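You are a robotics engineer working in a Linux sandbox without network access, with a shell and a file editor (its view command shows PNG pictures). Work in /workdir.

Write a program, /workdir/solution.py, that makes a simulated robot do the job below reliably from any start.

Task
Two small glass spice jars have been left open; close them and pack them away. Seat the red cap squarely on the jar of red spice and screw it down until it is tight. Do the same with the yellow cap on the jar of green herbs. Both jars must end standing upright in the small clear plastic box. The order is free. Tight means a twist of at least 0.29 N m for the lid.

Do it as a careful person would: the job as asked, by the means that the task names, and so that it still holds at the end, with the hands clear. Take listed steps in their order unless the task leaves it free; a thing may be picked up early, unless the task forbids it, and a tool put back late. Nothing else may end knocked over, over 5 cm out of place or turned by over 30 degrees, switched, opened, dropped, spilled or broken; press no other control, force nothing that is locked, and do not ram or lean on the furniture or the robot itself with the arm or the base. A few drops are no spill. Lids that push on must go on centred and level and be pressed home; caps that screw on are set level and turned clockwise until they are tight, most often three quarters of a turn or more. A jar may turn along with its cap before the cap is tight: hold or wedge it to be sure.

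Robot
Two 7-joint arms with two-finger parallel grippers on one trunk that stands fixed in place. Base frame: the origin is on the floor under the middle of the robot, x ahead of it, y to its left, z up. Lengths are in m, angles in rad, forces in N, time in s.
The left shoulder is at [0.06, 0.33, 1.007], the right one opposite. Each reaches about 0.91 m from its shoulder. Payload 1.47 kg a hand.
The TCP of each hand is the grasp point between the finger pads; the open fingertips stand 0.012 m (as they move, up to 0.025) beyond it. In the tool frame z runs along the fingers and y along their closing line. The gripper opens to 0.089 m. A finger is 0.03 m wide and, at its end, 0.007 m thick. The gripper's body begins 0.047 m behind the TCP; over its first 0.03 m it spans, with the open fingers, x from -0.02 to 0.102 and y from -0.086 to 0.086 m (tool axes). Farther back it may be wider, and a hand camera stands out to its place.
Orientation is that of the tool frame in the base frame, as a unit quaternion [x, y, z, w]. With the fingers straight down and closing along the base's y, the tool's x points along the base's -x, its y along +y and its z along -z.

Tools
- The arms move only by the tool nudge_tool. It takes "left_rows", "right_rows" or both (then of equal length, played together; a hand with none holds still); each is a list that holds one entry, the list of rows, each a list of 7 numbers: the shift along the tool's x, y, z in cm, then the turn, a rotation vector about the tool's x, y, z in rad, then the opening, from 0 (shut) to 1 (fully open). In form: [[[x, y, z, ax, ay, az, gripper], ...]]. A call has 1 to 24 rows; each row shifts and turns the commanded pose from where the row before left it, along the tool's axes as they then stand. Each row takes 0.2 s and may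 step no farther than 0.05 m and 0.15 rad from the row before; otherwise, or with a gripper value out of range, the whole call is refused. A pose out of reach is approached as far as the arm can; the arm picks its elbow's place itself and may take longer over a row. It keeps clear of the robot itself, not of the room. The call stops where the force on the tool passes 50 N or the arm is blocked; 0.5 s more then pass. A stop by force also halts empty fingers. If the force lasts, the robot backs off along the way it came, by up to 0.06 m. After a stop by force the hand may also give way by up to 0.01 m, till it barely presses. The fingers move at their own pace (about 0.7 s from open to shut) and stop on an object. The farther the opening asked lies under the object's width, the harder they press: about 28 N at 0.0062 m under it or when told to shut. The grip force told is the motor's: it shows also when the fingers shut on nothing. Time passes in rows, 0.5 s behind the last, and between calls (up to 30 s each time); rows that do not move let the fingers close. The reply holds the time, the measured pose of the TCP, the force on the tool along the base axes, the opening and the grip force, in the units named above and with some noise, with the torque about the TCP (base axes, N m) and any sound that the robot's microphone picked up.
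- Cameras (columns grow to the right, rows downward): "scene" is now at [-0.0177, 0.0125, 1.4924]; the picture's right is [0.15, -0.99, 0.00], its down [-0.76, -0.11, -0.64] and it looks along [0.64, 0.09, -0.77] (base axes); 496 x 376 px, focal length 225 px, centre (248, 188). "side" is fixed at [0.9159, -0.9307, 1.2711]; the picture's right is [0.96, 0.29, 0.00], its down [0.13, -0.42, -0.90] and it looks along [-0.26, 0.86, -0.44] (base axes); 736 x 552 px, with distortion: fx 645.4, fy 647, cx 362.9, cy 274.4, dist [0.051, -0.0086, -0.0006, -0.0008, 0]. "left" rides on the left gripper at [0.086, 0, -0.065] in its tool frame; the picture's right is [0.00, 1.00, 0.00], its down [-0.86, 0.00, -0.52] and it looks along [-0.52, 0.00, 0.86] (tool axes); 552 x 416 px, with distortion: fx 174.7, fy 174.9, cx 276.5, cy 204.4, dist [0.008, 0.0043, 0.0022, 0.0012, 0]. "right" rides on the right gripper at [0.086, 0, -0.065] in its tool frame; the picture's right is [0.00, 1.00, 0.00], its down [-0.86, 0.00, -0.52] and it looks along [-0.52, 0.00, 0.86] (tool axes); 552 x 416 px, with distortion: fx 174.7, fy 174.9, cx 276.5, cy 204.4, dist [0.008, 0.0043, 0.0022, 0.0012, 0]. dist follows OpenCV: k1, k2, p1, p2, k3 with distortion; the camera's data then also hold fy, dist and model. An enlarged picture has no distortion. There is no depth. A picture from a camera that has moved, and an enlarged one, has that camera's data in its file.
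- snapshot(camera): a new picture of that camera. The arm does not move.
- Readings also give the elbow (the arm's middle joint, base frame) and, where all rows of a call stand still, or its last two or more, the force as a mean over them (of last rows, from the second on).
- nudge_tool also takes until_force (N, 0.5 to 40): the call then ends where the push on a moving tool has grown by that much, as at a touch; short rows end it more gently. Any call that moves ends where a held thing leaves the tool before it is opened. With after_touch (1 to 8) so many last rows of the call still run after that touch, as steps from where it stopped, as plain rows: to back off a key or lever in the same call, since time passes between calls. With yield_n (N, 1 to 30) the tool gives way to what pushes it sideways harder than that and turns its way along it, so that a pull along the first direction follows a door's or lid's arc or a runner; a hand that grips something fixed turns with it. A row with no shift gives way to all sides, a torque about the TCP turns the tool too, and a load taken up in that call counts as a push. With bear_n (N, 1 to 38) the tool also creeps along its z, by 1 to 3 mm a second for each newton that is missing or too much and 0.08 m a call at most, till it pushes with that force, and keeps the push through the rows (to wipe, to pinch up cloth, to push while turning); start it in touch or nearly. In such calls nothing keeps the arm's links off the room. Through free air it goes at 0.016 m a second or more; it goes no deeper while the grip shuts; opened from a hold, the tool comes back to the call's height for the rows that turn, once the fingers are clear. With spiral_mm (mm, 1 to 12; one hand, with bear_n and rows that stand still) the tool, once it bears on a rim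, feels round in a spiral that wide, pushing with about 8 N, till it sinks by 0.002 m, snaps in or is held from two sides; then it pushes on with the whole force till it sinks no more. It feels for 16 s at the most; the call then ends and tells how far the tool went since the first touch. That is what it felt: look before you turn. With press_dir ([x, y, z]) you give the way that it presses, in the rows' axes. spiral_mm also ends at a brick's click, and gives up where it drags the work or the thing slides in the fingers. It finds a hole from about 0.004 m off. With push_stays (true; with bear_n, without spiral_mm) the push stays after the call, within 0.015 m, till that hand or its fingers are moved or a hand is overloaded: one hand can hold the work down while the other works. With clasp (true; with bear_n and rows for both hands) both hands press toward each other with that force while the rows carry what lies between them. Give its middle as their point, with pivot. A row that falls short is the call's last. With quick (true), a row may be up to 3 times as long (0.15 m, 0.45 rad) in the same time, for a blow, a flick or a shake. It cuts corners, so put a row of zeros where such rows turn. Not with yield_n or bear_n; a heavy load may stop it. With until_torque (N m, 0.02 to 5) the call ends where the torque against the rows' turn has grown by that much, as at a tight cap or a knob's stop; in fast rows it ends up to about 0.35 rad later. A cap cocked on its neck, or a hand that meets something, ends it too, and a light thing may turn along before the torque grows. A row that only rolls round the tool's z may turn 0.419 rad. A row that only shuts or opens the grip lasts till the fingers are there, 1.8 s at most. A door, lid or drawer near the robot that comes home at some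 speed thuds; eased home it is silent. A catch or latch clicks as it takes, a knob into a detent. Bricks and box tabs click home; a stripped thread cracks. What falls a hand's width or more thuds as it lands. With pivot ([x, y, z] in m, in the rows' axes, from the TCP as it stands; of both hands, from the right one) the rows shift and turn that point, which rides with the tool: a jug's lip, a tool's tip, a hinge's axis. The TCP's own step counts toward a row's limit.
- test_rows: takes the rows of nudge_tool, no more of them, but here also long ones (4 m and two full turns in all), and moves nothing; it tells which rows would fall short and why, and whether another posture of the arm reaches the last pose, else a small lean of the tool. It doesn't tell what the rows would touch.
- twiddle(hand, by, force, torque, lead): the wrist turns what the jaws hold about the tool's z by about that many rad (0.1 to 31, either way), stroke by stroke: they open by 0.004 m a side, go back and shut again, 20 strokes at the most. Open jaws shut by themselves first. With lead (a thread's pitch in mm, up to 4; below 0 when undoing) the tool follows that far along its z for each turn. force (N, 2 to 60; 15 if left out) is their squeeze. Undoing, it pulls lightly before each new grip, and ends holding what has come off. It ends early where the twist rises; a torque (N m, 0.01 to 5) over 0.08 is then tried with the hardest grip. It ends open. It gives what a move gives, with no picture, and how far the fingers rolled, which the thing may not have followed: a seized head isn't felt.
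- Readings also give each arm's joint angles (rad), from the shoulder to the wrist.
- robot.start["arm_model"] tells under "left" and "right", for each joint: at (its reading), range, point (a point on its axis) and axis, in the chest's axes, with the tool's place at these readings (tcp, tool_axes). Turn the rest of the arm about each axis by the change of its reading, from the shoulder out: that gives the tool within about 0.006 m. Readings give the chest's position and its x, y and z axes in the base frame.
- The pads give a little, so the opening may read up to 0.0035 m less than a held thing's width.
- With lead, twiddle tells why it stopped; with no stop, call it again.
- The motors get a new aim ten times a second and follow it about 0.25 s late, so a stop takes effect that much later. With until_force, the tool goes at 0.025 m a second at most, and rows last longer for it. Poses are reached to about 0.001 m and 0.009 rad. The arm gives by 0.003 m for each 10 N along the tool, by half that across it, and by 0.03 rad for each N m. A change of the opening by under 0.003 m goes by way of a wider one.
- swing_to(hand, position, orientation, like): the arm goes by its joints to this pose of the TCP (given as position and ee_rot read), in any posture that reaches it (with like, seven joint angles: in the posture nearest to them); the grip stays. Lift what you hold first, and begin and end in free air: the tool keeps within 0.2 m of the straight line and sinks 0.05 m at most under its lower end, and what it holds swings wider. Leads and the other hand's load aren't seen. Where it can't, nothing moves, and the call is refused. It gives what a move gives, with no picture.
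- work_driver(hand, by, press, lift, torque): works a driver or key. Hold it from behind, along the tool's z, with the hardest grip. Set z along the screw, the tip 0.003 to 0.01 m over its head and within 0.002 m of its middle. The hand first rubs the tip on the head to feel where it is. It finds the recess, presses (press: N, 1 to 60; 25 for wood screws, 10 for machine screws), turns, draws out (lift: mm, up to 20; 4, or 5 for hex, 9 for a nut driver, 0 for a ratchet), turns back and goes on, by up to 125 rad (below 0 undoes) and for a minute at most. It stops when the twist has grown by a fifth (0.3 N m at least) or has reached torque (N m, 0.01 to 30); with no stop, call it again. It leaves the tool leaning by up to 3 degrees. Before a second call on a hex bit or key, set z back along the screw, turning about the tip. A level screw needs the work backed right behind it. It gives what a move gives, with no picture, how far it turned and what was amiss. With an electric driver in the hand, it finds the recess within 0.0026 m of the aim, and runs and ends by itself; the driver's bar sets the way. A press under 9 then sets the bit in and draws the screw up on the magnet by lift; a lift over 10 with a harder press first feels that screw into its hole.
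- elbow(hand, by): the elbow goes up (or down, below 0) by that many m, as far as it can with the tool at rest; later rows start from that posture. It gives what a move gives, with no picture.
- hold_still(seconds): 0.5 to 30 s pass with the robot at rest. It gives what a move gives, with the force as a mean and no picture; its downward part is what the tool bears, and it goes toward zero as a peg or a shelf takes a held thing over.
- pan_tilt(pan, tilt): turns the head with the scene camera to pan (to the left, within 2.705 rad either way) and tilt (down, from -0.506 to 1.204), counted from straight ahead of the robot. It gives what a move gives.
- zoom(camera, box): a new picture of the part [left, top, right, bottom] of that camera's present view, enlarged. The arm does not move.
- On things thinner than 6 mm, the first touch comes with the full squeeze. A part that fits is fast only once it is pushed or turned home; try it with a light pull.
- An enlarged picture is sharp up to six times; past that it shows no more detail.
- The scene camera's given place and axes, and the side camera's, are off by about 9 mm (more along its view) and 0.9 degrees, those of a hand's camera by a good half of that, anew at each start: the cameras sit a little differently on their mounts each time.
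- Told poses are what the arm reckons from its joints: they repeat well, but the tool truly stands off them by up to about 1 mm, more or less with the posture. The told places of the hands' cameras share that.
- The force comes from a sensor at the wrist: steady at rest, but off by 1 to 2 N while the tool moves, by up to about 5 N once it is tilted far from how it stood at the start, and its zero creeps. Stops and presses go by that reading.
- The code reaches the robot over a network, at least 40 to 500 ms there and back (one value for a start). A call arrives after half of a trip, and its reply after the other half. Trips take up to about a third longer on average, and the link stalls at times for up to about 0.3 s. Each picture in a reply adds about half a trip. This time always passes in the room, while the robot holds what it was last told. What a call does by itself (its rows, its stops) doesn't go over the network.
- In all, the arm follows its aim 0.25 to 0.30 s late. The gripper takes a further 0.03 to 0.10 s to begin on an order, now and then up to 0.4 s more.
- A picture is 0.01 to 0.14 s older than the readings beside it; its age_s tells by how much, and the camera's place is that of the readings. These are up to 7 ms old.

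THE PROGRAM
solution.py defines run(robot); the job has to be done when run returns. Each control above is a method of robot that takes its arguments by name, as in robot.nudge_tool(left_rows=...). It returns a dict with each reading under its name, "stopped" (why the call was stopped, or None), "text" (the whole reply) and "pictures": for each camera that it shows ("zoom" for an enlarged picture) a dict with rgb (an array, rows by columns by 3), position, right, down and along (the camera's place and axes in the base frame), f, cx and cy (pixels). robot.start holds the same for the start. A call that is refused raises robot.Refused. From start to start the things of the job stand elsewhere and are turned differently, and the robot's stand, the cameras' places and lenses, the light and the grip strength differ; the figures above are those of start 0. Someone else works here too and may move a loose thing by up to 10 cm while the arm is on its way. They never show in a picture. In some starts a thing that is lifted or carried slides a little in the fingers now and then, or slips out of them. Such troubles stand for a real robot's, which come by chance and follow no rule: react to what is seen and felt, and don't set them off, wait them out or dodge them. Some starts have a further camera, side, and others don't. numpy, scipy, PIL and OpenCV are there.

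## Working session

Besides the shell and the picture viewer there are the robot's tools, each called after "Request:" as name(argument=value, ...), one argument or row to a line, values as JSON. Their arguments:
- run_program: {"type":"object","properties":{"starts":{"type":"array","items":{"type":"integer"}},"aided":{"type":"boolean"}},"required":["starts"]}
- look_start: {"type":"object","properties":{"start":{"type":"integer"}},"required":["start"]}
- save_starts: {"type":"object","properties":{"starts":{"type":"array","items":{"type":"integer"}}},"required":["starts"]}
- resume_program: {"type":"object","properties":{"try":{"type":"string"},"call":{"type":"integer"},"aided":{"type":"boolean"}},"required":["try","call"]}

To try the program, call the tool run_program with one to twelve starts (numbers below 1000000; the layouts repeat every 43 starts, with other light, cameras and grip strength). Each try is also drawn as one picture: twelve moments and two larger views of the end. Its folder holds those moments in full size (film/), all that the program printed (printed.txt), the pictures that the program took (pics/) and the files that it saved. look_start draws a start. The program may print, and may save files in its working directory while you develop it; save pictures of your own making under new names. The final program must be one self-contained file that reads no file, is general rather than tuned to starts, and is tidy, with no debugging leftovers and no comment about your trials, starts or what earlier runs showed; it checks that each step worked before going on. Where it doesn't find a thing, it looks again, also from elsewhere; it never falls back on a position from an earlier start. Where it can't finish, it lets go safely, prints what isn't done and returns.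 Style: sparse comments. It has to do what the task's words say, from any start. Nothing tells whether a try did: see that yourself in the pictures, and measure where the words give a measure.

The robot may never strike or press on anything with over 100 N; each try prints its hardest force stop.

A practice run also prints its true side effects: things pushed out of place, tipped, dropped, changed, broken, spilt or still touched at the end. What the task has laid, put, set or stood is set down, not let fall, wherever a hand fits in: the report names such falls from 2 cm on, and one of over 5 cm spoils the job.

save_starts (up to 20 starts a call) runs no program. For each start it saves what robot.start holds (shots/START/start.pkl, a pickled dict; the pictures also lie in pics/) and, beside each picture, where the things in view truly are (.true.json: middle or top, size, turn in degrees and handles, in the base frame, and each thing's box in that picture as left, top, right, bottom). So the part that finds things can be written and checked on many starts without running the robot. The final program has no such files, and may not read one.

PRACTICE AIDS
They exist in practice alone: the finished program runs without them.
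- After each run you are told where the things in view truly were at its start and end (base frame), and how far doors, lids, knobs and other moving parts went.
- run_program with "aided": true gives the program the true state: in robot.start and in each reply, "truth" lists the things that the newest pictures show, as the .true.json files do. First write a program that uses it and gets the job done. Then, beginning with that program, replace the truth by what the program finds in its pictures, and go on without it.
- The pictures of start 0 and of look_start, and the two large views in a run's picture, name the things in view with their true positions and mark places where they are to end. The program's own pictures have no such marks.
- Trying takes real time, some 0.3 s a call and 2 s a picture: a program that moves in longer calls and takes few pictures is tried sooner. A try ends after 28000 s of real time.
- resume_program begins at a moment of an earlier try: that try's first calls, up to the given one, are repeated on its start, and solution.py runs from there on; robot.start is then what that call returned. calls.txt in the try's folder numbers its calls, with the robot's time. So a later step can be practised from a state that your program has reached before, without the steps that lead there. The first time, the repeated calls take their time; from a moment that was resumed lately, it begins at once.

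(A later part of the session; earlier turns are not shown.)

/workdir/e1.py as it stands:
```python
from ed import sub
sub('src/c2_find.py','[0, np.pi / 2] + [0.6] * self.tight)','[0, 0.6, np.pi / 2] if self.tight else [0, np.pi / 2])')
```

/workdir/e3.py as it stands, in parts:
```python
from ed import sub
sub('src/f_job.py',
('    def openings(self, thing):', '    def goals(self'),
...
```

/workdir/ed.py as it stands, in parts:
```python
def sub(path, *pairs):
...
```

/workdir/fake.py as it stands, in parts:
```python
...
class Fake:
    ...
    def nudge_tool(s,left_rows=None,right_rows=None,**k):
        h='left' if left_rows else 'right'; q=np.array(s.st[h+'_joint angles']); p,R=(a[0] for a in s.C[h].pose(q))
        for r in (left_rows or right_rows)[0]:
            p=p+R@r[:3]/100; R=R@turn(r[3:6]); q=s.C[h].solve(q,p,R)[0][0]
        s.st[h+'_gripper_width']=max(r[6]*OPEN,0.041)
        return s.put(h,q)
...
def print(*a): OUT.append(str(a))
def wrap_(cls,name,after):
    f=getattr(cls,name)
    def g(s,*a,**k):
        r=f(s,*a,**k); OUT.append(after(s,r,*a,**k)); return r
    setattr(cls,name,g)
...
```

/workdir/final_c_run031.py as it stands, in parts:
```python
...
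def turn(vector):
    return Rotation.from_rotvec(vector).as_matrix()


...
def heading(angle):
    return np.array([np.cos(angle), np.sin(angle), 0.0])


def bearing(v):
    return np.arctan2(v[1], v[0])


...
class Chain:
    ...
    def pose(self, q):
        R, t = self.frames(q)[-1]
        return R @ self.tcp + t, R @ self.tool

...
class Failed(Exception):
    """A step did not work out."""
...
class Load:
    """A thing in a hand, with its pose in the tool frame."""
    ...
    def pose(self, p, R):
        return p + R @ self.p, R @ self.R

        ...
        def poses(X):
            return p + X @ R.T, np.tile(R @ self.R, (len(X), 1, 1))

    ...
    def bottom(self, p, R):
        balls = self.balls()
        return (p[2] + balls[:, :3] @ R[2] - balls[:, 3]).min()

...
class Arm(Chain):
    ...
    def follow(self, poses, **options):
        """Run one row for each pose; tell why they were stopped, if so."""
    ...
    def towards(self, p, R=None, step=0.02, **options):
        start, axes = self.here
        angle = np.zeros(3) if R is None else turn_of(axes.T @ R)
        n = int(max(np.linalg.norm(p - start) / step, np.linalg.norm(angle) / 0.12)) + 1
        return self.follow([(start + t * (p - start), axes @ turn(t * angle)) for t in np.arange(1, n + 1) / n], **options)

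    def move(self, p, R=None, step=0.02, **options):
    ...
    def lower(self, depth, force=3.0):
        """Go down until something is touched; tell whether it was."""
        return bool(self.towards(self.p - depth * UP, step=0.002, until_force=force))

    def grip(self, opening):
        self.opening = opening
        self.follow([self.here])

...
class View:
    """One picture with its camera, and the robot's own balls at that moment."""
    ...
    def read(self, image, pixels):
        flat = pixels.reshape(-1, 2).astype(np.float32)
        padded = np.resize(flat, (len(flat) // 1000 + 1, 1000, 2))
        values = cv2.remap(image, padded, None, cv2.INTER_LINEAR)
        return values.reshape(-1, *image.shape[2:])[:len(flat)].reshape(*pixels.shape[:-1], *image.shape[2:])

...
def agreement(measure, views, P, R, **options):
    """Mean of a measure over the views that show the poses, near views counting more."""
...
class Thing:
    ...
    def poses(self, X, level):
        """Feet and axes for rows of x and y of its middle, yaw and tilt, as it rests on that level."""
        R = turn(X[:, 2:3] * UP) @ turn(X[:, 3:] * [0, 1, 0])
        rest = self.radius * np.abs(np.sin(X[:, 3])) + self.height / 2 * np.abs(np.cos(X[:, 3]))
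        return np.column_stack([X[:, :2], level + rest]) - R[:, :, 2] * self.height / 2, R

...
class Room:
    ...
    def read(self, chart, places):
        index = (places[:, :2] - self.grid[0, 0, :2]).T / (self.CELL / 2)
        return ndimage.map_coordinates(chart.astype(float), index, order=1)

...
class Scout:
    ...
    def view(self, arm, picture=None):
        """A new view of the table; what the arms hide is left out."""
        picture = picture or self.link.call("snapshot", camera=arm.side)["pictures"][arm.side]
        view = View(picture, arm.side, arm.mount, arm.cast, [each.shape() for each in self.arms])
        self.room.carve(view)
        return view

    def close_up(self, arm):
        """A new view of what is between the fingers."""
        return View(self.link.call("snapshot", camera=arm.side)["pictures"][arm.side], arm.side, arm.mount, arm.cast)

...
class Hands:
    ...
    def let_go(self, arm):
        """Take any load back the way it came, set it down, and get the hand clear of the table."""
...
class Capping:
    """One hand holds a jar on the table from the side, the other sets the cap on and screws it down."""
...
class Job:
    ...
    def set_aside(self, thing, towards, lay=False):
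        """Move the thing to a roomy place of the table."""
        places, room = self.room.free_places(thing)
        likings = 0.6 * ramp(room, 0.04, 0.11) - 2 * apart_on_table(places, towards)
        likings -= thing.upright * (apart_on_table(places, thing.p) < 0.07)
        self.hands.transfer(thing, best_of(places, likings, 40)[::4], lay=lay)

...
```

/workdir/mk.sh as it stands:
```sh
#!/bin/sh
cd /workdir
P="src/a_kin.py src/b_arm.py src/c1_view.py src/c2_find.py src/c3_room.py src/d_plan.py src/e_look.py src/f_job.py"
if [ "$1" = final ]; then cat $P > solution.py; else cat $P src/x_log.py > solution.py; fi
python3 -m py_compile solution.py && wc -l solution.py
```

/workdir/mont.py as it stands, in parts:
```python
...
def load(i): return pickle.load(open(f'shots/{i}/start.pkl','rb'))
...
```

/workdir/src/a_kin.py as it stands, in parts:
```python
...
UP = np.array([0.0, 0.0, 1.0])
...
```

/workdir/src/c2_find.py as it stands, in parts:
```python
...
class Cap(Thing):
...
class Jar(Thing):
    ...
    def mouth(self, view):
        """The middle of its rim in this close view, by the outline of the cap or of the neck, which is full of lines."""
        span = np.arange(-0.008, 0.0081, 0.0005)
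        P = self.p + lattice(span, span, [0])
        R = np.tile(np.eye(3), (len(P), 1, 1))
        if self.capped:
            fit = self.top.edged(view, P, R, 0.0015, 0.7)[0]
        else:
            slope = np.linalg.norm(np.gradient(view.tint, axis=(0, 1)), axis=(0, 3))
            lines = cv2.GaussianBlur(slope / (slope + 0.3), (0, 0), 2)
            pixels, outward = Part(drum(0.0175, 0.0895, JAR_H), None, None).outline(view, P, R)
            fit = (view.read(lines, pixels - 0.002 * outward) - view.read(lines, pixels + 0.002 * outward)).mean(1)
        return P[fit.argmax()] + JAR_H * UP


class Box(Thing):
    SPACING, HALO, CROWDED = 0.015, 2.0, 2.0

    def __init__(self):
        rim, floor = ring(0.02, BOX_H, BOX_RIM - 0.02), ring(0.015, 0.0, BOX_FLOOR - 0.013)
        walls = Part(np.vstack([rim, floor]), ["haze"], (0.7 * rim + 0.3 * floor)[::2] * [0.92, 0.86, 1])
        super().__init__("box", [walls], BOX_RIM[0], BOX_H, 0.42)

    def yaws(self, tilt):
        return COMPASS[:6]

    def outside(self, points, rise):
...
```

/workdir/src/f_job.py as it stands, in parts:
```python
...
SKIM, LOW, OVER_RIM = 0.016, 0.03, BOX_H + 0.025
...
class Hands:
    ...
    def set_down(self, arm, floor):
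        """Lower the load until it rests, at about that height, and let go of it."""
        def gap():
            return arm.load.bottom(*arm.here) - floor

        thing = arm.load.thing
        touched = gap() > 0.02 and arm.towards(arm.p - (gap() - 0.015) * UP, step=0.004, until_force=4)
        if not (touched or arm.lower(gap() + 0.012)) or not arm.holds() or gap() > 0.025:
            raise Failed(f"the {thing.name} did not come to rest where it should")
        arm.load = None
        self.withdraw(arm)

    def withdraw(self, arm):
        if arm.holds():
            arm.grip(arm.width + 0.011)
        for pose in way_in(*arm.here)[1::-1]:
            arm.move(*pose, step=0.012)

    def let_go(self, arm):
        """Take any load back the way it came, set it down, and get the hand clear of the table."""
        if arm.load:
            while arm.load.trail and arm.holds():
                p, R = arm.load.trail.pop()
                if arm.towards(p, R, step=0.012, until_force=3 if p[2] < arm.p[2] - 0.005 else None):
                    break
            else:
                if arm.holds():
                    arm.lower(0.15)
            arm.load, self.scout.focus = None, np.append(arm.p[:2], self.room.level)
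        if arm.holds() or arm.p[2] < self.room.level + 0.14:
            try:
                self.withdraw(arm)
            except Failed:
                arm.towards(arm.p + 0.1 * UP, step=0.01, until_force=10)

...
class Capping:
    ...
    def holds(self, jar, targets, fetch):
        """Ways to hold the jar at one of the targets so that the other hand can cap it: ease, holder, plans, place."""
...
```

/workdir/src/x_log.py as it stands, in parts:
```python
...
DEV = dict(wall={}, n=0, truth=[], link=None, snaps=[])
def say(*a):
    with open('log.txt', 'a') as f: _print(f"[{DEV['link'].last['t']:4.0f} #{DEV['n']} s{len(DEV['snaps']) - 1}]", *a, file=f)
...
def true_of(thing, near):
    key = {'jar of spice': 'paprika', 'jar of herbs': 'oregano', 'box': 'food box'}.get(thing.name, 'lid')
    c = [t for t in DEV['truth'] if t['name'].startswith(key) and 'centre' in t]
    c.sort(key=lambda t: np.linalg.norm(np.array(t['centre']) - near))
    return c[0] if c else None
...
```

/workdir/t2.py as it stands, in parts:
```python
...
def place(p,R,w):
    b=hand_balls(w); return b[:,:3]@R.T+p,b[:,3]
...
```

Request:
resume_program(
  try="030_start33",
  call=239,
  aided=true,
)

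```text
start 33: the program ran to its end; ended at 587 s after 43 calls; force stops 0; side effects: spice jar is still touched; picture: runs/033_start33/film.png
truly, at the start (base frame, m): paprika jar middle [0.733, -0.092, 0.81], turned 68.0 degrees; oregano jar middle [0.513, 0.059, 0.81], turned 26.0 degrees; food box top [0.943, -0.278, 0.764], turned -15.0 degrees; lid middle [0.431, 0.12, 0.769], turned -45.0 degrees; lid middle [0.644, -0.106, 0.769], turned -45.0 degrees
truly, at the end (base frame, m): paprika jar middle [0.692, -0.004, 0.81], turned 72.0 degrees; oregano jar middle [0.96, -0.28, 0.814], turned -15.0 degrees; food box top [0.943, -0.278, 0.764], turned -15.0 degrees; lid middle [0.644, -0.106, 0.769], turned -45.0 degrees; left table drawer middle [0.636, 0.07, 0.661], slid to 0.0 (shut 0.0, open 0.32); glass pan lid middle [0.838, 0.145, 0.796], turned -15.0 degrees; less heat key middle [1.001, -0.131, 0.822], slid to -0.0 (shut 0.0, open 0.002); serving plate middle [0.619, 0.371, 0.772], turned -45.0 degrees; food box middle [0.943, -0.278, 0.79], turned -15.0 degrees; lid middle [0.96, -0.28, 0.859], turned -113.0 degrees; dial middle [0.839, 0.394, 0.808], turned to 0.0 degrees (shut 0.0, open 355.0); kitchen timer middle [0.839, 0.394, 0.777], turned -33.0 degrees; baby potato middle [1.119, -0.073, 0.839], turned -85.0 degrees; baby potato middle [1.128, -0.032, 0.838], turned 65.0 degrees; more heat key middle [1.078, -0.209, 0.822], slid to -0.0 (shut 0.0, open 0.002)
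truly, parts that move: left table drawer slides from 0 (shut) to 320 (open) mm: 0 at the start, 0 to 0 on the way, 0 at the end; less heat key slides from 0 (shut) to 2 (open) mm: -0 at the start, -0 to -0 on the way, -0 at the end; dial turns from 0 (shut) to 355 (open) degrees: 0 at the start, 0 to 0 on the way, 0 at the end; more heat key slides from 0 (shut) to 2 (open) mm: -0 at the start, -0 to -0 on the way, -0 at the end
    [0.656, 0.017, 0.81] 34
[0.6532, 0.0187, 0.847] 0.0417 19.0 [-0.8, 0.5, 1.5] [-0.05, -0.01, -0.03] None
    [0.663, 0.013, 0.81] 34
[0.6599, 0.0145, 0.8468] 0.0417 19.0 [-1.9, 1.6, 3.1] [0.06, 0.02, 0.0] None
    [0.67, 0.009, 0.81] 34
[0.6668, 0.0103, 0.8468] 0.0417 19.3 [-2.2, 1.4, 3.6] [-0.08, 0.09, -0.05] None
    [0.677, 0.005, 0.81] 34
[0.6739, 0.0063, 0.8468] 0.0417 19.0 [-1.6, 1.3, 3.0] [0.02, 0.08, -0.03] None
    [0.684, 0.0, 0.81] 34
[0.6804, 0.0022, 0.8467] 0.0417 19.3 [-1.3, 0.9, 1.2] [-0.02, 0.05, -0.02] None
    [0.69, -0.004, 0.81] 34
[0.6878, -0.0019, 0.8467] 0.0417 18.9 [-1.0, 0.8, 0.3] [-0.09, 0.04, -0.05] None
    [0.698, -0.008, 0.81] 34
[0.6952, -0.0054, 0.8466] 0.0417 19.2 [-0.9, 1.0, 0.8] [-0.01, 0.04, -0.03] None
    [0.705, -0.011, 0.81] 34
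[0.7021, -0.0097, 0.8466] 0.0417 19.2 [-0.4, 0.9, -0.1] [-0.04, -0.05, -0.02] None
    [0.712, -0.016, 0.81] 34
[0.7094, -0.0141, 0.8466] 0.0417 19.2 [-0.5, 0.1, 0.1] [-0.04, 0.04, -0.02] None
    [0.719, -0.02, 0.81] 34
[0.7162, -0.0181, 0.8463] 0.0417 19.1 [-0.8, 0.6, -0.2] [-0.06, -0.04, -0.03] None
    [0.726, -0.024, 0.81] 34
[0.7227, -0.0222, 0.8465] 0.0417 19.2 [-0.9, 0.4, 0.2] [-0.09, 0.04, -0.05] None
    [0.733, -0.028, 0.81] 34
[0.7299, -0.0257, 0.8464] 0.0417 19.1 [-0.9, 0.7, 0.4] [-0.08, 0.02, -0.05] None
    [0.74, -0.031, 0.81] 34
[0.7365, -0.0303, 0.8462] 0.0417 19.5 [-0.4, 0.8, 0.1] [-0.03, 0.01, -0.03] None
    [0.746, -0.036, 0.81] 34
[0.7302, -0.026, 0.8466] 0.0417 19.8 [0.1, 0.7, -0.1] [-0.08, 0.04, -0.05] None
    [0.74, -0.032, 0.81] 34
[0.7234, -0.0223, 0.8461] 0.0417 19.1 [0.0, 0.4, 0.0] [-0.11, 0.0, -0.06] None
    [0.733, -0.028, 0.81] 34
[0.7164, -0.0187, 0.8464] 0.0417 19.3 [0.2, 0.0, 0.1] [-0.06, -0.02, -0.03] None
    [0.726, -0.024, 0.81] 34
[0.7089, -0.0146, 0.8463] 0.0417 19.1 [0.2, 0.3, 0.0] [-0.04, -0.02, -0.03] None
    [0.719, -0.021, 0.81] 34
[0.7018, -0.0105, 0.8463] 0.0417 19.5 [0.2, 0.8, 0.0] [-0.04, 0.01, -0.05] None
    [0.712, -0.016, 0.81] 35
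[0.6953, -0.006, 0.8463] 0.0417 19.5 [0.2, 0.1, 0.2] [-0.07, -0.01, -0.04] None
    [0.705, -0.012, 0.81] 35
[0.6882, -0.0024, 0.8464] 0.0417 19.1 [-0.5, 0.0, 0.1] [-0.08, 0.0, -0.04] None
    [0.698, -0.008, 0.81] 35
[0.6817, 0.002, 0.8466] 0.0417 18.9 [0.2, 0.0, 0.1] [-0.03, 0.01, -0.03] None
    [0.692, -0.004, 0.81] 35
```

```bash
cd /workdir && cat > probe.py <<'EOF'
import numpy as np, pickle
from scipy.spatial.transform import Rotation
np.set_printoptions(precision=4,suppress=True,linewidth=200)
def run(robot):
    r=robot.start; out=[]
    R=Rotation.from_quat(r['left_ee_rot']).as_matrix()
    h=R[:,2]*[1,1,0]; h/=np.linalg.norm(h)
    g0=r['left_gripper_width']/0.089
    def look():
        r=robot.snapshot(camera='left'); out.append(r)
        t=[t for t in r.get('truth',[]) if t['name'].startswith('papr')][0]
        print('   ',t['centre'],t['tilt'])
    def go(d,g=0,n=2,**k):
        r=robot.nudge_tool(left_rows=[[[*(100*d@R/n).tolist(),0,0,0,g]]*n],**k)
        print(r['left_position'],r['left_gripper_width'],r['left_gripper_force'],r['left_force'],r['stopped'])
    go(0*h,g0,1); look()
    for i in range(10):
        go(0.008*h,g0); look()
    for i in range(4):
        go(-0.008*h,g0); look()
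    pickle.dump(out,open('probe.pkl','wb'))
EOF
cp probe.py solution.py
```

```text
(no output)
```

Request:
resume_program(
  try="030_start33",
  call=239,
  aided=true,
)

```text
start 33: the program ran to its end; ended at 578 s after 30 calls; force stops 0; side effects: spice jar tipped; picture: runs/034_start33/film.png
truly, at the start (base frame, m): paprika jar middle [0.733, -0.092, 0.81], turned 68.0 degrees; oregano jar middle [0.513, 0.059, 0.81], turned 26.0 degrees; food box top [0.943, -0.278, 0.764], turned -15.0 degrees; lid middle [0.431, 0.12, 0.769], turned -45.0 degrees; lid middle [0.644, -0.106, 0.769], turned -45.0 degrees
truly, at the end (base frame, m): paprika jar middle [0.617, 0.028, 0.782], turned 65.0 degrees; oregano jar middle [0.96, -0.28, 0.814], turned -15.0 degrees; food box top [0.943, -0.278, 0.764], turned -15.0 degrees; lid middle [0.644, -0.106, 0.769], turned -45.0 degrees; left table drawer middle [0.636, 0.07, 0.661], slid to 0.0 (shut 0.0, open 0.32); glass pan lid middle [0.838, 0.145, 0.796], turned -15.0 degrees; less heat key middle [1.001, -0.131, 0.822], slid to -0.0 (shut 0.0, open 0.002); food box middle [0.943, -0.278, 0.79], turned -15.0 degrees; serving plate middle [0.619, 0.371, 0.772], turned -45.0 degrees; lid middle [0.96, -0.28, 0.859], turned -113.0 degrees; dial middle [0.839, 0.394, 0.808], turned to 0.0 degrees (shut 0.0, open 355.0); kitchen timer middle [0.839, 0.394, 0.777], turned -33.0 degrees; baby potato middle [1.119, -0.073, 0.839], turned -85.0 degrees; baby potato middle [1.128, -0.032, 0.838], turned 65.0 degrees; more heat key middle [1.078, -0.209, 0.822], slid to -0.0 (shut 0.0, open 0.002)
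truly, parts that move: left table drawer slides from 0 (shut) to 320 (open) mm: 0 at the start, 0 to 0 on the way, 0 at the end; less heat key slides from 0 (shut) to 2 (open) mm: -0 at the start, -0 to -0 on the way, -0 at the end; dial turns from 0 (shut) to 355 (open) degrees: 0 at the start, 0 to 0 on the way, 0 at the end; more heat key slides from 0 (shut) to 2 (open) mm: -0 at the start, -0 to -0 on the way, -0 at the end
[0.6464, 0.0217, 0.8458] 0.0417 0.2 [-0.1, 0.4, -0.1] None
    [0.617, 0.028, 0.782] 90
[0.6533, 0.0184, 0.8458] 0.0417 0.0 [-0.2, 0.3, -0.3] None
    [0.617, 0.028, 0.782] 90
[0.6601, 0.0139, 0.8461] 0.0417 0.1 [-0.4, 0.8, 0.1] None
    [0.617, 0.028, 0.782] 90
[0.667, 0.01, 0.8456] 0.0417 0.0 [-0.3, 0.5, 0.2] None
    [0.617, 0.028, 0.782] 90
[0.674, 0.0057, 0.846] 0.0417 0.1 [-0.2, 0.4, 0.0] None
    [0.617, 0.028, 0.782] 90
[0.6816, 0.0016, 0.8462] 0.0417 0.0 [0.3, 0.6, -0.1] None
    [0.617, 0.028, 0.782] 90
[0.688, -0.0019, 0.8464] 0.0417 0.0 [-0.3, 0.3, -0.2] None
    [0.617, 0.028, 0.782] 90
[0.6951, -0.006, 0.8459] 0.0417 0.1 [-0.5, 0.2, 0.1] None
    [0.617, 0.028, 0.782] 90
[0.702, -0.0096, 0.8468] 0.0417 0.0 [-0.1, 0.1, 0.0] None
    [0.617, 0.028, 0.782] 90
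[0.709, -0.0136, 0.8466] 0.0417 0.1 [-0.3, 0.3, -0.1] None
    [0.617, 0.028, 0.782] 90
[0.716, -0.0183, 0.8457] 0.0417 0.0 [-0.4, 0.6, -0.2] None
    [0.617, 0.028, 0.782] 90
[0.7089, -0.0134, 0.8464] 0.0417 0.3 [0.0, 0.3, -0.1] None
    [0.617, 0.028, 0.782] 90
[0.7022, -0.0107, 0.8465] 0.0417 0.1 [-0.2, 0.7, -0.1] None
    [0.617, 0.028, 0.782] 90
[0.6955, -0.0058, 0.8465] 0.0417 0.1 [-0.1, 0.5, 0.0] None
    [0.617, 0.028, 0.782] 90
[0.688, -0.002, 0.8464] 0.0417 0.0 [-0.4, 0.5, 0.1] None
    [0.617, 0.028, 0.782] 90
```

```bash
cd /workdir && cat > probe.py <<'EOF'
import numpy as np, pickle
from scipy.spatial.transform import Rotation
np.set_printoptions(precision=4,suppress=True,linewidth=200)
def run(robot):
    r=robot.start; out=[]
    R=Rotation.from_quat(r['left_ee_rot']).as_matrix()
    h=R[:,2]*[1,1,0]; h/=np.linalg.norm(h)
    w=r['left_gripper_width']
    def look():
        r=robot.snapshot(camera='left'); out.append(r)
        t=[t for t in r.get('truth',[]) if t['name'].startswith('papr')][0]
        print('   ',t['centre'],t['tilt'])
    def go(d,g=0,n=2,**k):
        r=robot.nudge_tool(left_rows=[[[*(100*d@R/n).tolist(),0,0,0,g]]*n],**k)
        print(round(g*89,1),r['left_position'],r['left_gripper_width'],r['left_gripper_force'],r['left_force'],r['stopped'])
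    go(0*h,(w-0.0035)/0.089,1); look()
    go(0*h,0,1)
    g0=(w-0.0012)/0.089
    go(0*h,g0,1); look()
    for i in range(9):
        go(0.008*h,g0); look()
    pickle.dump(out,open('probe.pkl','wb'))
EOF
cp probe.py solution.py
```

```text
(no output)
```

Request:
resume_program(
  try="030_start33",
  call=239,
  aided=true,
)

```text
start 33: the program ran to its end; ended at 574 s after 23 calls; force stops 0; side effects: spice jar is still touched; picture: runs/035_start33/film.png
truly, at the start (base frame, m): paprika jar middle [0.733, -0.092, 0.81], turned 68.0 degrees; oregano jar middle [0.513, 0.059, 0.81], turned 26.0 degrees; food box top [0.943, -0.278, 0.764], turned -15.0 degrees; lid middle [0.431, 0.12, 0.769], turned -45.0 degrees; lid middle [0.644, -0.106, 0.769], turned -45.0 degrees
truly, at the end (base frame, m): paprika jar middle [0.711, -0.015, 0.813], turned 75.0 degrees; oregano jar middle [0.96, -0.28, 0.814], turned -15.0 degrees; food box top [0.943, -0.278, 0.764], turned -15.0 degrees; lid middle [0.644, -0.106, 0.769], turned -45.0 degrees; glass pan lid middle [0.838, 0.145, 0.796], turned -15.0 degrees; left table drawer middle [0.636, 0.07, 0.661], slid to 0.0 (shut 0.0, open 0.32); less heat key middle [1.001, -0.131, 0.822], slid to -0.0 (shut 0.0, open 0.002); food box middle [0.943, -0.278, 0.79], turned -15.0 degrees; lid middle [0.96, -0.28, 0.859], turned -113.0 degrees; serving plate middle [0.619, 0.371, 0.772], turned -45.0 degrees; baby potato middle [1.119, -0.073, 0.839], turned -85.0 degrees; more heat key middle [1.078, -0.209, 0.822], slid to -0.0 (shut 0.0, open 0.002); baby potato middle [1.128, -0.032, 0.838], turned 65.0 degrees; dial middle [0.839, 0.394, 0.808], turned to 0.0 degrees (shut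 0.0, open 355.0); kitchen timer middle [0.839, 0.394, 0.777], turned -33.0 degrees
truly, parts that move: left table drawer slides from 0 (shut) to 320 (open) mm: 0 at the start, 0 to 0 on the way, 0 at the end; less heat key slides from 0 (shut) to 2 (open) mm: -0 at the start, -0 to -0 on the way, -0 at the end; dial turns from 0 (shut) to 355 (open) degrees: 0 at the start, 0 to 0 on the way, 0 at the end; more heat key slides from 0 (shut) to 2 (open) mm: -0 at the start, -0 to -0 on the way, -0 at the end
38.2 [0.6465, 0.0228, 0.8469] 0.0417 7.9 [-1.0, 1.6, 1.6] None
    [0.656, 0.017, 0.81] 34
0 [0.6461, 0.0222, 0.8468] 0.0417 20.6 [-0.2, 1.4, 2.4] None
40.5 [0.6458, 0.0221, 0.8463] 0.0417 2.6 [-1.1, 0.4, 1.6] None
    [0.656, 0.017, 0.81] 35
40.5 [0.6535, 0.0184, 0.8468] 0.0417 2.4 [-1.1, 0.6, 2.3] None
    [0.662, 0.014, 0.811] 31
40.5 [0.6601, 0.0139, 0.8472] 0.0417 2.7 [-0.8, 0.4, 2.6] None
    [0.667, 0.011, 0.812] 24
40.5 [0.6668, 0.01, 0.8464] 0.0417 2.4 [-0.6, 0.6, 2.3] None
    [0.672, 0.007, 0.812] 17
40.5 [0.6737, 0.0064, 0.8461] 0.0417 2.4 [-0.5, 0.5, 0.1] None
    [0.677, 0.004, 0.812] 10
40.5 [0.6811, 0.0021, 0.8453] 0.0417 2.5 [-0.3, 0.4, 0.2] None
    [0.684, 0.001, 0.811] 4
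40.5 [0.6883, -0.0022, 0.8464] 0.0417 2.7 [-0.2, 0.2, -0.1] None
    [0.691, -0.003, 0.812] 4
40.5 [0.6947, -0.0061, 0.8464] 0.0417 2.7 [-0.2, 0.4, -0.3] None
    [0.697, -0.008, 0.812] 3
40.5 [0.702, -0.0097, 0.8466] 0.0417 2.0 [-0.4, 0.4, 0.0] None
    [0.704, -0.011, 0.812] 4
40.5 [0.7089, -0.0137, 0.847] 0.0417 2.8 [0.1, 0.3, -0.1] None
    [0.711, -0.015, 0.813] 4
```

```bash
cd /workdir && ./mk.sh final >/dev/null && cp solution.py fin.py && cat > t45.py <<'EOF'
import pickle, numpy as np, sys
from fin import *
np.set_printoptions(precision=2,suppress=True,linewidth=220)
mount=np.array([0.00016,0.00378,0.00095,0.00307,0.00566,0.00298]); cast=np.array([-0.0039,0.0034])
jar=Jar('spice',Cap('red'))
tilts=np.arange(-0.9,0.91,0.1)
for r in pickle.load(open('runs/035_start33/probe.pkl','rb')):
    v=View(r['pictures']['left'],'left',mount,cast)
    p=np.array(r['left_position']); R=Rotation.from_quat(r['left_ee_rot']).as_matrix()
    t=[t for t in r['truth'] if t['name'].startswith('papr')][0]
    yaw=bearing(R[:,1])+np.pi/2
    res=[]
    for tilt in tilts:
        s=np.arange(-0.045,0.0451,0.0015)
        X=np.column_stack([p[0]+s*np.cos(yaw),p[1]+s*np.sin(yaw),0*s+yaw,0*s+tilt])
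        P,Q=jar.poses(X,0.76)
        sc=sum(agreement(part.edged,[v],P,Q,blur=0.002,glare=0.7) for part in jar.parts)
        res.append((sc.max(),s[sc.argmax()]))
    res=np.array(res); k=res[:,0].argmax()
    print(t['tilt'],round(np.degrees(tilts[k])),'s',round(1000*res[k,1]),round(1000*(np.array(t['centre'])-p)@heading(yaw)),res[:,0])
EOF
python3 t45.py
```

```text
Traceback (most recent call last):
  File "/workdir/t45.py", line 9, in <module>
    p=np.array(r['left_position']); R=Rotation.from_quat(r['left_ee_rot']).as_matrix()
               ~^^^^^^^^^^^^^^^^^
KeyError: 'left_position'
```

```bash
cd /workdir && python3 - <<'EOF'
import re
s=open('t45.py').read()
s=s.replace("p=np.array(r['left_position']); R=Rotation.from_quat(r['left_ee_rot']).as_matrix()",
"R=v.told[1]@np.array([[0,-0.857,-0.515],[1,0,0],[0,-0.515,0.857]]).T; p=v.told[0]-R@CAMERA")
open('t45.py','w').write(s)
EOF
python3 t45.py
```

```text
34 -34 s 11 11 [0.52 0.53 0.6  0.87 0.82 0.6  0.58 0.65 0.67 0.74 0.74 0.68 0.71 0.76 0.74 0.65 0.55 0.69 0.72]
35 -34 s 11 11 [0.52 0.54 0.63 0.9  0.8  0.62 0.57 0.66 0.65 0.73 0.71 0.66 0.68 0.74 0.73 0.66 0.55 0.67 0.71]
31 -29 s 8 9 [0.49 0.51 0.54 0.67 0.88 0.72 0.63 0.63 0.69 0.74 0.77 0.71 0.74 0.8  0.75 0.63 0.57 0.65 0.74]
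24 -23 s 5 7 [0.47 0.47 0.56 0.64 0.7  0.94 0.73 0.75 0.84 0.82 0.69 0.64 0.67 0.71 0.64 0.58 0.59 0.62 0.66]
17 -17 s 3 5 [0.44 0.45 0.52 0.57 0.63 0.71 0.95 0.76 0.76 0.78 0.72 0.65 0.68 0.7  0.64 0.58 0.6  0.62 0.59]
10 -6 s -3 3 [0.43 0.46 0.47 0.48 0.63 0.69 0.69 0.9  0.94 0.82 0.68 0.66 0.63 0.69 0.66 0.66 0.71 0.56 0.59]
4 6 s -7 2 [0.38 0.38 0.53 0.59 0.5  0.63 0.64 0.65 0.81 0.89 0.91 0.78 0.7  0.68 0.69 0.77 0.74 0.66 0.67]
4 6 s -7 2 [0.37 0.39 0.48 0.6  0.52 0.68 0.67 0.7  0.75 0.84 0.93 0.85 0.73 0.73 0.74 0.75 0.74 0.66 0.66]
3 6 s -7 2 [0.38 0.4  0.48 0.6  0.52 0.7  0.67 0.72 0.76 0.84 0.94 0.86 0.74 0.74 0.74 0.75 0.73 0.64 0.64]
4 6 s -7 2 [0.36 0.37 0.46 0.55 0.52 0.67 0.65 0.67 0.77 0.85 0.94 0.81 0.71 0.73 0.69 0.77 0.74 0.64 0.65]
4 6 s -7 2 [0.35 0.39 0.53 0.59 0.53 0.66 0.69 0.68 0.73 0.8  0.88 0.83 0.74 0.73 0.76 0.77 0.69 0.64 0.63]
```

```bash
cd /workdir && rm -rf src_v3 && cp -r src src_v3 && cat > e4.py <<'EOF'
from ed import sub
sub('src/c2_find.py',
'''        return P[fit.argmax()] + JAR_H * UP
''',
'''        return P[fit.argmax()] + JAR_H * UP

    def lean(self, view, place, azimuth, floor):
        """How far it leans along the azimuth as it rests about that place, by a close view; 0 unless that is clear."""
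        middles = place[:2] + np.linspace(-0.045, 0.045, 61)[:, None] * heading(azimuth)[:2]

        def fit(tilt):
            P, R = self.poses(np.column_stack([middles, np.tile([azimuth, tilt], (len(middles), 1))]), floor)
            return sum(agreement(part.edged, [view], P, R, blur=0.002, glare=0.7) for part in self.parts).max()

        tilts = np.linspace(-0.9, 0.9, 37)
        fits = np.array([fit(tilt) for tilt in tilts])
        return tilts[fits.argmax()] * (fits.max() > 1.08 * fits[np.abs(tilts) < 0.22].max())
''')
sub('src/f_job.py',
'''            raise Failed(f"the {thing.name} did not come to rest where it should")
        arm.load = None
        self.withdraw(arm)
''',
'''            raise Failed(f"the {thing.name} did not come to rest where it should")
        self.straighten(arm)
        arm.load = None
        self.withdraw(arm)

    def straighten(self, arm):
        """A jar that has swung in the fingers would topple: with a light grip, bring the hand over its foot."""
        jar, azimuth = arm.load.thing, bearing(arm.R[:, 1]) + np.pi / 2
        foot, axes = arm.load.pose(*arm.here)
        floor = self.room.floor(jar, foot[None])[0]
        for _ in range(2):
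            standing = isinstance(jar, Jar) and arm.holds() and axes[2, 2] > 0.95 and foot[2] < floor + LOW
            lean = standing and jar.lean(self.scout.close_up(arm), arm.p, azimuth, floor)
            if not lean:
                return
            arm.grip(arm.width - 0.0014)
            arm.towards(arm.p - (arm.p[2] - floor) * np.tan(lean) * 0.8 * heading(azimuth), step=0.004, until_force=10)
            arm.grip(0.0)
            arm.lower(0.015)
''',
'''                    arm.lower(0.15)
            arm.load, self.scout.focus''',
'''                    arm.lower(0.15)
            self.straighten(arm)
            arm.load, self.scout.focus''')
EOF
python3 e4.py && sed -n 70,200p src/x_log.py && cat src/x_fail.py && grep -n "def floor" -A8 src/c3_room.py
```

```text
wrap_(Load, 'refit', lambda s, r, arm, v: f"{s.thing.name} {DEV['fit']:.2f} d {(s.p - DEV['lp']) * 1000} err {DEV['e0']} -> {err(s.thing, *s.pose(*arm.here))}",
      lambda s, arm, v: (DEV.update(lp=s.p, e0=err(s.thing, *s.pose(*arm.here))), tag('refit', s.thing.name, arm.side, s.p, s.R)))
def _take(s, r, arm, th, *a):
    R = r.poses[2][1]; m = f"{th.name} {arm.side} pitch {np.degrees(np.arcsin(np.clip(-R[2, 2], -1, 1))):.0f} z {(arm.p[2] - s.room.level) * 1000:.0f}"
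    if hasattr(r, 'goal'): m += f" move {apart_on_table(r.goal[0], th.p) * 100:.0f}cm lift {(r.poses[3][0][2] - r.poses[2][0][2]) * 100:.0f}"
    return m + f" ease {r.ease:.2f} w {arm.width} F {arm.reading('gripper_force')} force {arm.reading('force')}"
wrap_(Hands, 'take', _take)
wrap_(Capping, 'seat', lambda s, r, c, jar, m: f"z {(c.p[2] - jar.p[2] - CAP_GRIP) * 1000:.1f} force {c.reading('force')} err {err(jar, jar.p)}")
wrap_(Arm, 'lower', lambda s, r, *a: f"{r} z {(s.p[2] - DEV['job'].room.level) * 1000:.1f}")
TW = []
def _tw(s, r): TW.append(f"{np.degrees(bearing(s.R[:, 0])):.0f}:{r:.2f}" + (f"/{np.linalg.norm(s.reading('force')[:2]):.0f}N" if np.linalg.norm(s.reading('force')[:2]) > 5 else ''))
wrap_(Arm, 'twist', _tw)
def _screwed(s, r, c, jar, az):
    m = f"turned {jar.turned:.2f} z {(c.p[2] - jar.p[2] - CAP_GRIP) * 1000:.1f} " + ' '.join(TW)
    return m
wrap_(Capping, 'screw', _screwed, before=lambda *a: TW.clear())
wrap_(Scout, 'survey', lambda s, r: f"level {s.room.level:.4f}")
wrap_(Scout, 'look_at', lambda s, r, arm, *a: '' if r else f'{arm.side} FAILED {a}')
_init = Job.__init__
def init(self, robot):
    _init(self, robot); DEV['job'] = self; DEV['link'] = self.scout.link
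Job.__init__ = init
_work = Job.work
def work(self):
    try: _work(self)
    except Exception:
        say('ABORT', traceback.format_exc(limit=-4)); raise
Job.work = work
_run = run
def run(robot):
    try:
        _run(robot)
    except Exception:
        say('ABORT', traceback.format_exc(limit=-3)); _print(traceback.format_exc(limit=0))
    say('cpu', round(time.process_time()), 'MB', resource.getrusage(0).ru_maxrss // 1000, {k: v.round().astype(int).tolist() for k, v in DEV['wall'].items()})
    pickle.dump(DEV['snaps'], open('snaps.pkl', 'wb'))


# ---- development: one forced failure at each stage ----
LIMIT = 1200
MODE = {4253: 'AD', 4322: 'BE', 3824: 'CF', 4239: 'GH', 4589: 'BD', 4483: 'AE', 3642: 'CH', 4413: 'GF'}
def due(key):
    todo = DEV.setdefault('todo', set(MODE[round(DEV['link'].robot.start['left_position'][0] * 1e4)]))
    if key in todo:
        todo.remove(key); say('INJECT', key); return True
def fail(key):
    if due(key): raise Failed('injected ' + key)
wrap_(Capping, 'seat', lambda s, r, c, jar, m: fail('A'), lambda *a: fail('C'))
wrap_(Capping, 'wind', lambda s, r, *a, **k: fail('B') if any(j.turned > 1 and not j.tight for j in DEV['job'].jars) else None)
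wrap_(Hands, 'set_down', lambda s, r, arm, floor: fail('E') if floor > s.room.level else None, lambda s, arm, floor: fail('D') if floor > s.room.level else None)
wrap_(Job, 'review', lambda s, r: fail('F'))
def _early(s, c, jar, az):
    if 3 < jar.turned and due('G'): DEV['real'] = jar.turned; jar.turned = 1.9
wrap_(Capping, 'regrip', None, _early)
def _real(s, c, jar, az): jar.turned += DEV.pop('real', 1.9) - 1.9
wrap_(Capping, 'unscrew', lambda *a: 'done', _real)
_slots = Job.slots
Job.slots = lambda self, jar: [] if due('H') else _slots(self, jar)
66:    def floor(self, thing, places):
67-        """The height that the thing would rest on at these places."""
68-        box = self.things[0]
69-        inside = box.covers(places, 0) if box.p is not None and thing is not box else np.zeros(len(places))
70-        return self.level + BOX_BASE * inside
71-
72-    def read(self, chart, places):
73-        index = (places[:, :2] - self.grid[0, 0, :2]).T / (self.CELL / 2)
74-        return ndimage.map_coordinates(chart.astype(float), index, order=1)
```

```bash
cd /workdir && cat > src/x_tilt.py <<'EOF'


# ---- development: swing jars in the fingers ----
LIMIT = 1150
def rng():
    if 'rng' not in DEV: DEV['rng'] = np.random.default_rng(int(DEV['link'].robot.start['left_position'][0] * 1e4))
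    return DEV['rng']
def true_lean(jar, arm):
    t = true_of(jar, arm.p)
    return t and (t['tilt'], round(1000 * (np.array(t['centre']) - arm.p) @ heading(bearing(arm.R[:, 1]) + np.pi / 2)))
def _lean(s, r, view, place, azimuth, floor):
    arm = next(a for a in DEV['job'].arms if a.side == view.side)
    DEV['snaps'][-1]['tag'] = ('lean', s.name, s.capped, place, azimuth, floor)
    return f"{s.name}{'*' * int(s.capped)} est {np.degrees(r):.0f} true {true_lean(s, arm)} w {arm.width} floor {floor:.3f}"
wrap_(Jar, 'lean', _lean)
def swing_in_hand(hands, arm):
    jar, g = arm.load.thing, rng()
    if not isinstance(jar, Jar) or arm.load.pose(*arm.here)[1][2, 2] < 0.95 or (jar.name, jar.capped) in DEV.setdefault('swung', set()): return
    floor = hands.room.level
    if hands.room.floor(jar, arm.p[None])[0] > floor or arm.load.bottom(*arm.here) > floor + LOW: return
    DEV['swung'].add((jar.name, jar.capped))
    back, az = arm.here, bearing(arm.R[:, 1]) + np.pi / 2
    angle = g.choice([-1, 1]) * g.uniform(0.45, 0.7)
    slide = g.choice([0, 0.006, 0.012]) * (arm.load.pose(*arm.here)[0][2] - arm.p[2] > -0.09)
    say('INJECT', jar.name, f'angle {np.degrees(angle):.0f} slide {slide}')
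    arm.move(arm.p - (arm.load.bottom(*arm.here) - floor - slide - 0.001) * UP, step=0.004)
    arm.grip(arm.width + 0.004); arm.grip(0.0)
    start, h, r = arm.p, arm.p[2] - floor - 0.01 * np.sin(np.arcsin(-arm.R[2, 2])), 0.019
    done = 0
    for part in (0.5, 1):
        arm.grip(arm.width - 0.001)
        ts = np.linspace(done, part, 7)[1:] * abs(angle); done = part
        arm.follow([(start + np.sign(angle) * (r - r * np.cos(t) + h * np.sin(t)) * heading(az) + (h * np.cos(t) + r * np.sin(t) - h - 0.0015) * UP, arm.R) for t in ts])
        arm.grip(0.0)
        if part < 1: jar.lean(hands.scout.close_up(arm), arm.p, az, floor)
    arm.move(arm.p + 0.004 * UP); arm.move(*back, step=0.008)
    if jar.capped and g.random() < 0.7: raise Failed('injected slide')
wrap_(Hands, 'feel_slide', None, swing_in_hand)
wrap_(Hands, 'set_down', None, lambda s, arm, floor: swing_in_hand(s, arm))
_next = Capping.next_step
def next_step(self, jars):
    for jar in jars:
        if not jar.moves and not jar.setbacks and not DEV.get('moved'):
            DEV['moved'] = True
            return jar, lambda: DEV['job'].set_aside(jar, jar.p)
    return _next(self, jars)
Capping.next_step = next_step
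EOF
./mk.sh && cat src/x_tilt.py >> solution.py && python3 -m py_compile solution.py && python3 -c "
import pyflakes" 2>&1 | tail -1; sed -n 1,5p unused.py
```

```text
1846 solution.py
ModuleNotFoundError: No module named 'pyflakes'
import ast,re,collections
src=open('solution.py').read(); T=ast.parse(src)
loads=collections.Counter(); defs={}
for n in ast.walk(T):
    if isinstance(n,ast.Name):
```

```bash
cd /workdir && cp solution.py dev_tilt.py && cat >> solution.py <<'EOF'

def run(robot):
    job = Job(robot); arm = job.arms[0]; jar = job.jars[0]
    arm.mount, arm.cast, arm.opening = np.array([0.00016,0.00378,0.00095,0.00307,0.00566,0.00298]), np.array([-0.0039,0.0034]), 0.0
    az = bearing(arm.R[:, 1]) + np.pi / 2
    arm.load = Load(jar, arm.here, (arm.p + 0.01 * arm.R[:, 2] - 0.066 * UP, turn(az * UP)))
    job.hands.straighten(arm)
    arm.move(arm.p + 0.005 * UP)
    swing_in_hand(job.hands, arm)
    job.hands.let_go(arm)
    job.scout.close_up(arm); say(true_of(jar, arm.p))
    _print(open('log.txt').read())
EOF
```

```text
(no output)
```

Request:
resume_program(
  try="030_start33",
  call=239,
  aided=true,
)

```text
start 33: the program ran to its end; ended at 597 s after 30 calls; force stops 0; side effects: none; picture: runs/036_start33/film.png
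truly, at the start (base frame, m): paprika jar middle [0.733, -0.092, 0.81], turned 68.0 degrees; oregano jar middle [0.513, 0.059, 0.81], turned 26.0 degrees; food box top [0.943, -0.278, 0.764], turned -15.0 degrees; lid middle [0.431, 0.12, 0.769], turned -45.0 degrees; lid middle [0.644, -0.106, 0.769], turned -45.0 degrees
truly, at the end (base frame, m): paprika jar middle [0.729, -0.026, 0.81], turned 75.0 degrees; oregano jar middle [0.96, -0.28, 0.814], turned -15.0 degrees; food box top [0.943, -0.278, 0.764], turned -15.0 degrees; lid middle [0.644, -0.106, 0.769], turned -45.0 degrees; glass pan lid middle [0.838, 0.145, 0.796], turned -15.0 degrees; left table drawer middle [0.636, 0.07, 0.661], slid to 0.0 (shut 0.0, open 0.32); less heat key middle [1.001, -0.131, 0.822], slid to -0.0 (shut 0.0, open 0.002); lid middle [0.96, -0.28, 0.859], turned -113.0 degrees; food box middle [0.943, -0.278, 0.79], turned -15.0 degrees
truly, parts that move: left table drawer slides from 0 (shut) to 320 (open) mm: 0 at the start, 0 to 0 on the way, 0 at the end; less heat key slides from 0 (shut) to 2 (open) mm: -0 at the start, -0 to -0 on the way, -0 at the end; dial turns from 0 (shut) to 355 (open) degrees: 0 at the start, 0 to 0 on the way, 0 at the end; more heat key slides from 0 (shut) to 2 (open) mm: -0 at the start, -0 to -0 on the way, -0 at the end
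[ 555 #1 s0] lean jar of spice est -29 true (34, 11) w 0.0417 floor 0.760 
[ 562 #5 s0] lower True z 85.7 
[ 562 #6 s1] lean jar of spice est 0 true (6, 3) w 0.0417 floor 0.760 
[ 564 #7 s1] INJECT jar of spice angle -34 slide 0.012
[ 574 #14 s2] lean jar of spice est -20 true (19, 16) w 0.0417 floor 0.760 
[ 583 #20 s2] lower True z 84.4 
[ 583 #21 s3] lean jar of spice est -34 true (34, 20) w 0.0417 floor 0.760 
[ 591 #25 s3] lower True z 82.9 
[ 591 #26 s4] lean jar of spice est 0 true (2, 11) w 0.0417 floor 0.760 
[ 597 #30 s5] {'name': 'paprika jar', 'centre': [0.729, -0.026, 0.81], 'size': [0.043, 0.043, 0.1], 'yaw': 75.0, 'tilt': 0, 'foot_top_z': [0.76, 0.86]}
```

```bash
cd /workdir && cp dev_tilt.py solution.py && df -h /workdir | tail -1
```

```text
/dev/vda        252G  6.1G   76G   8% /
```

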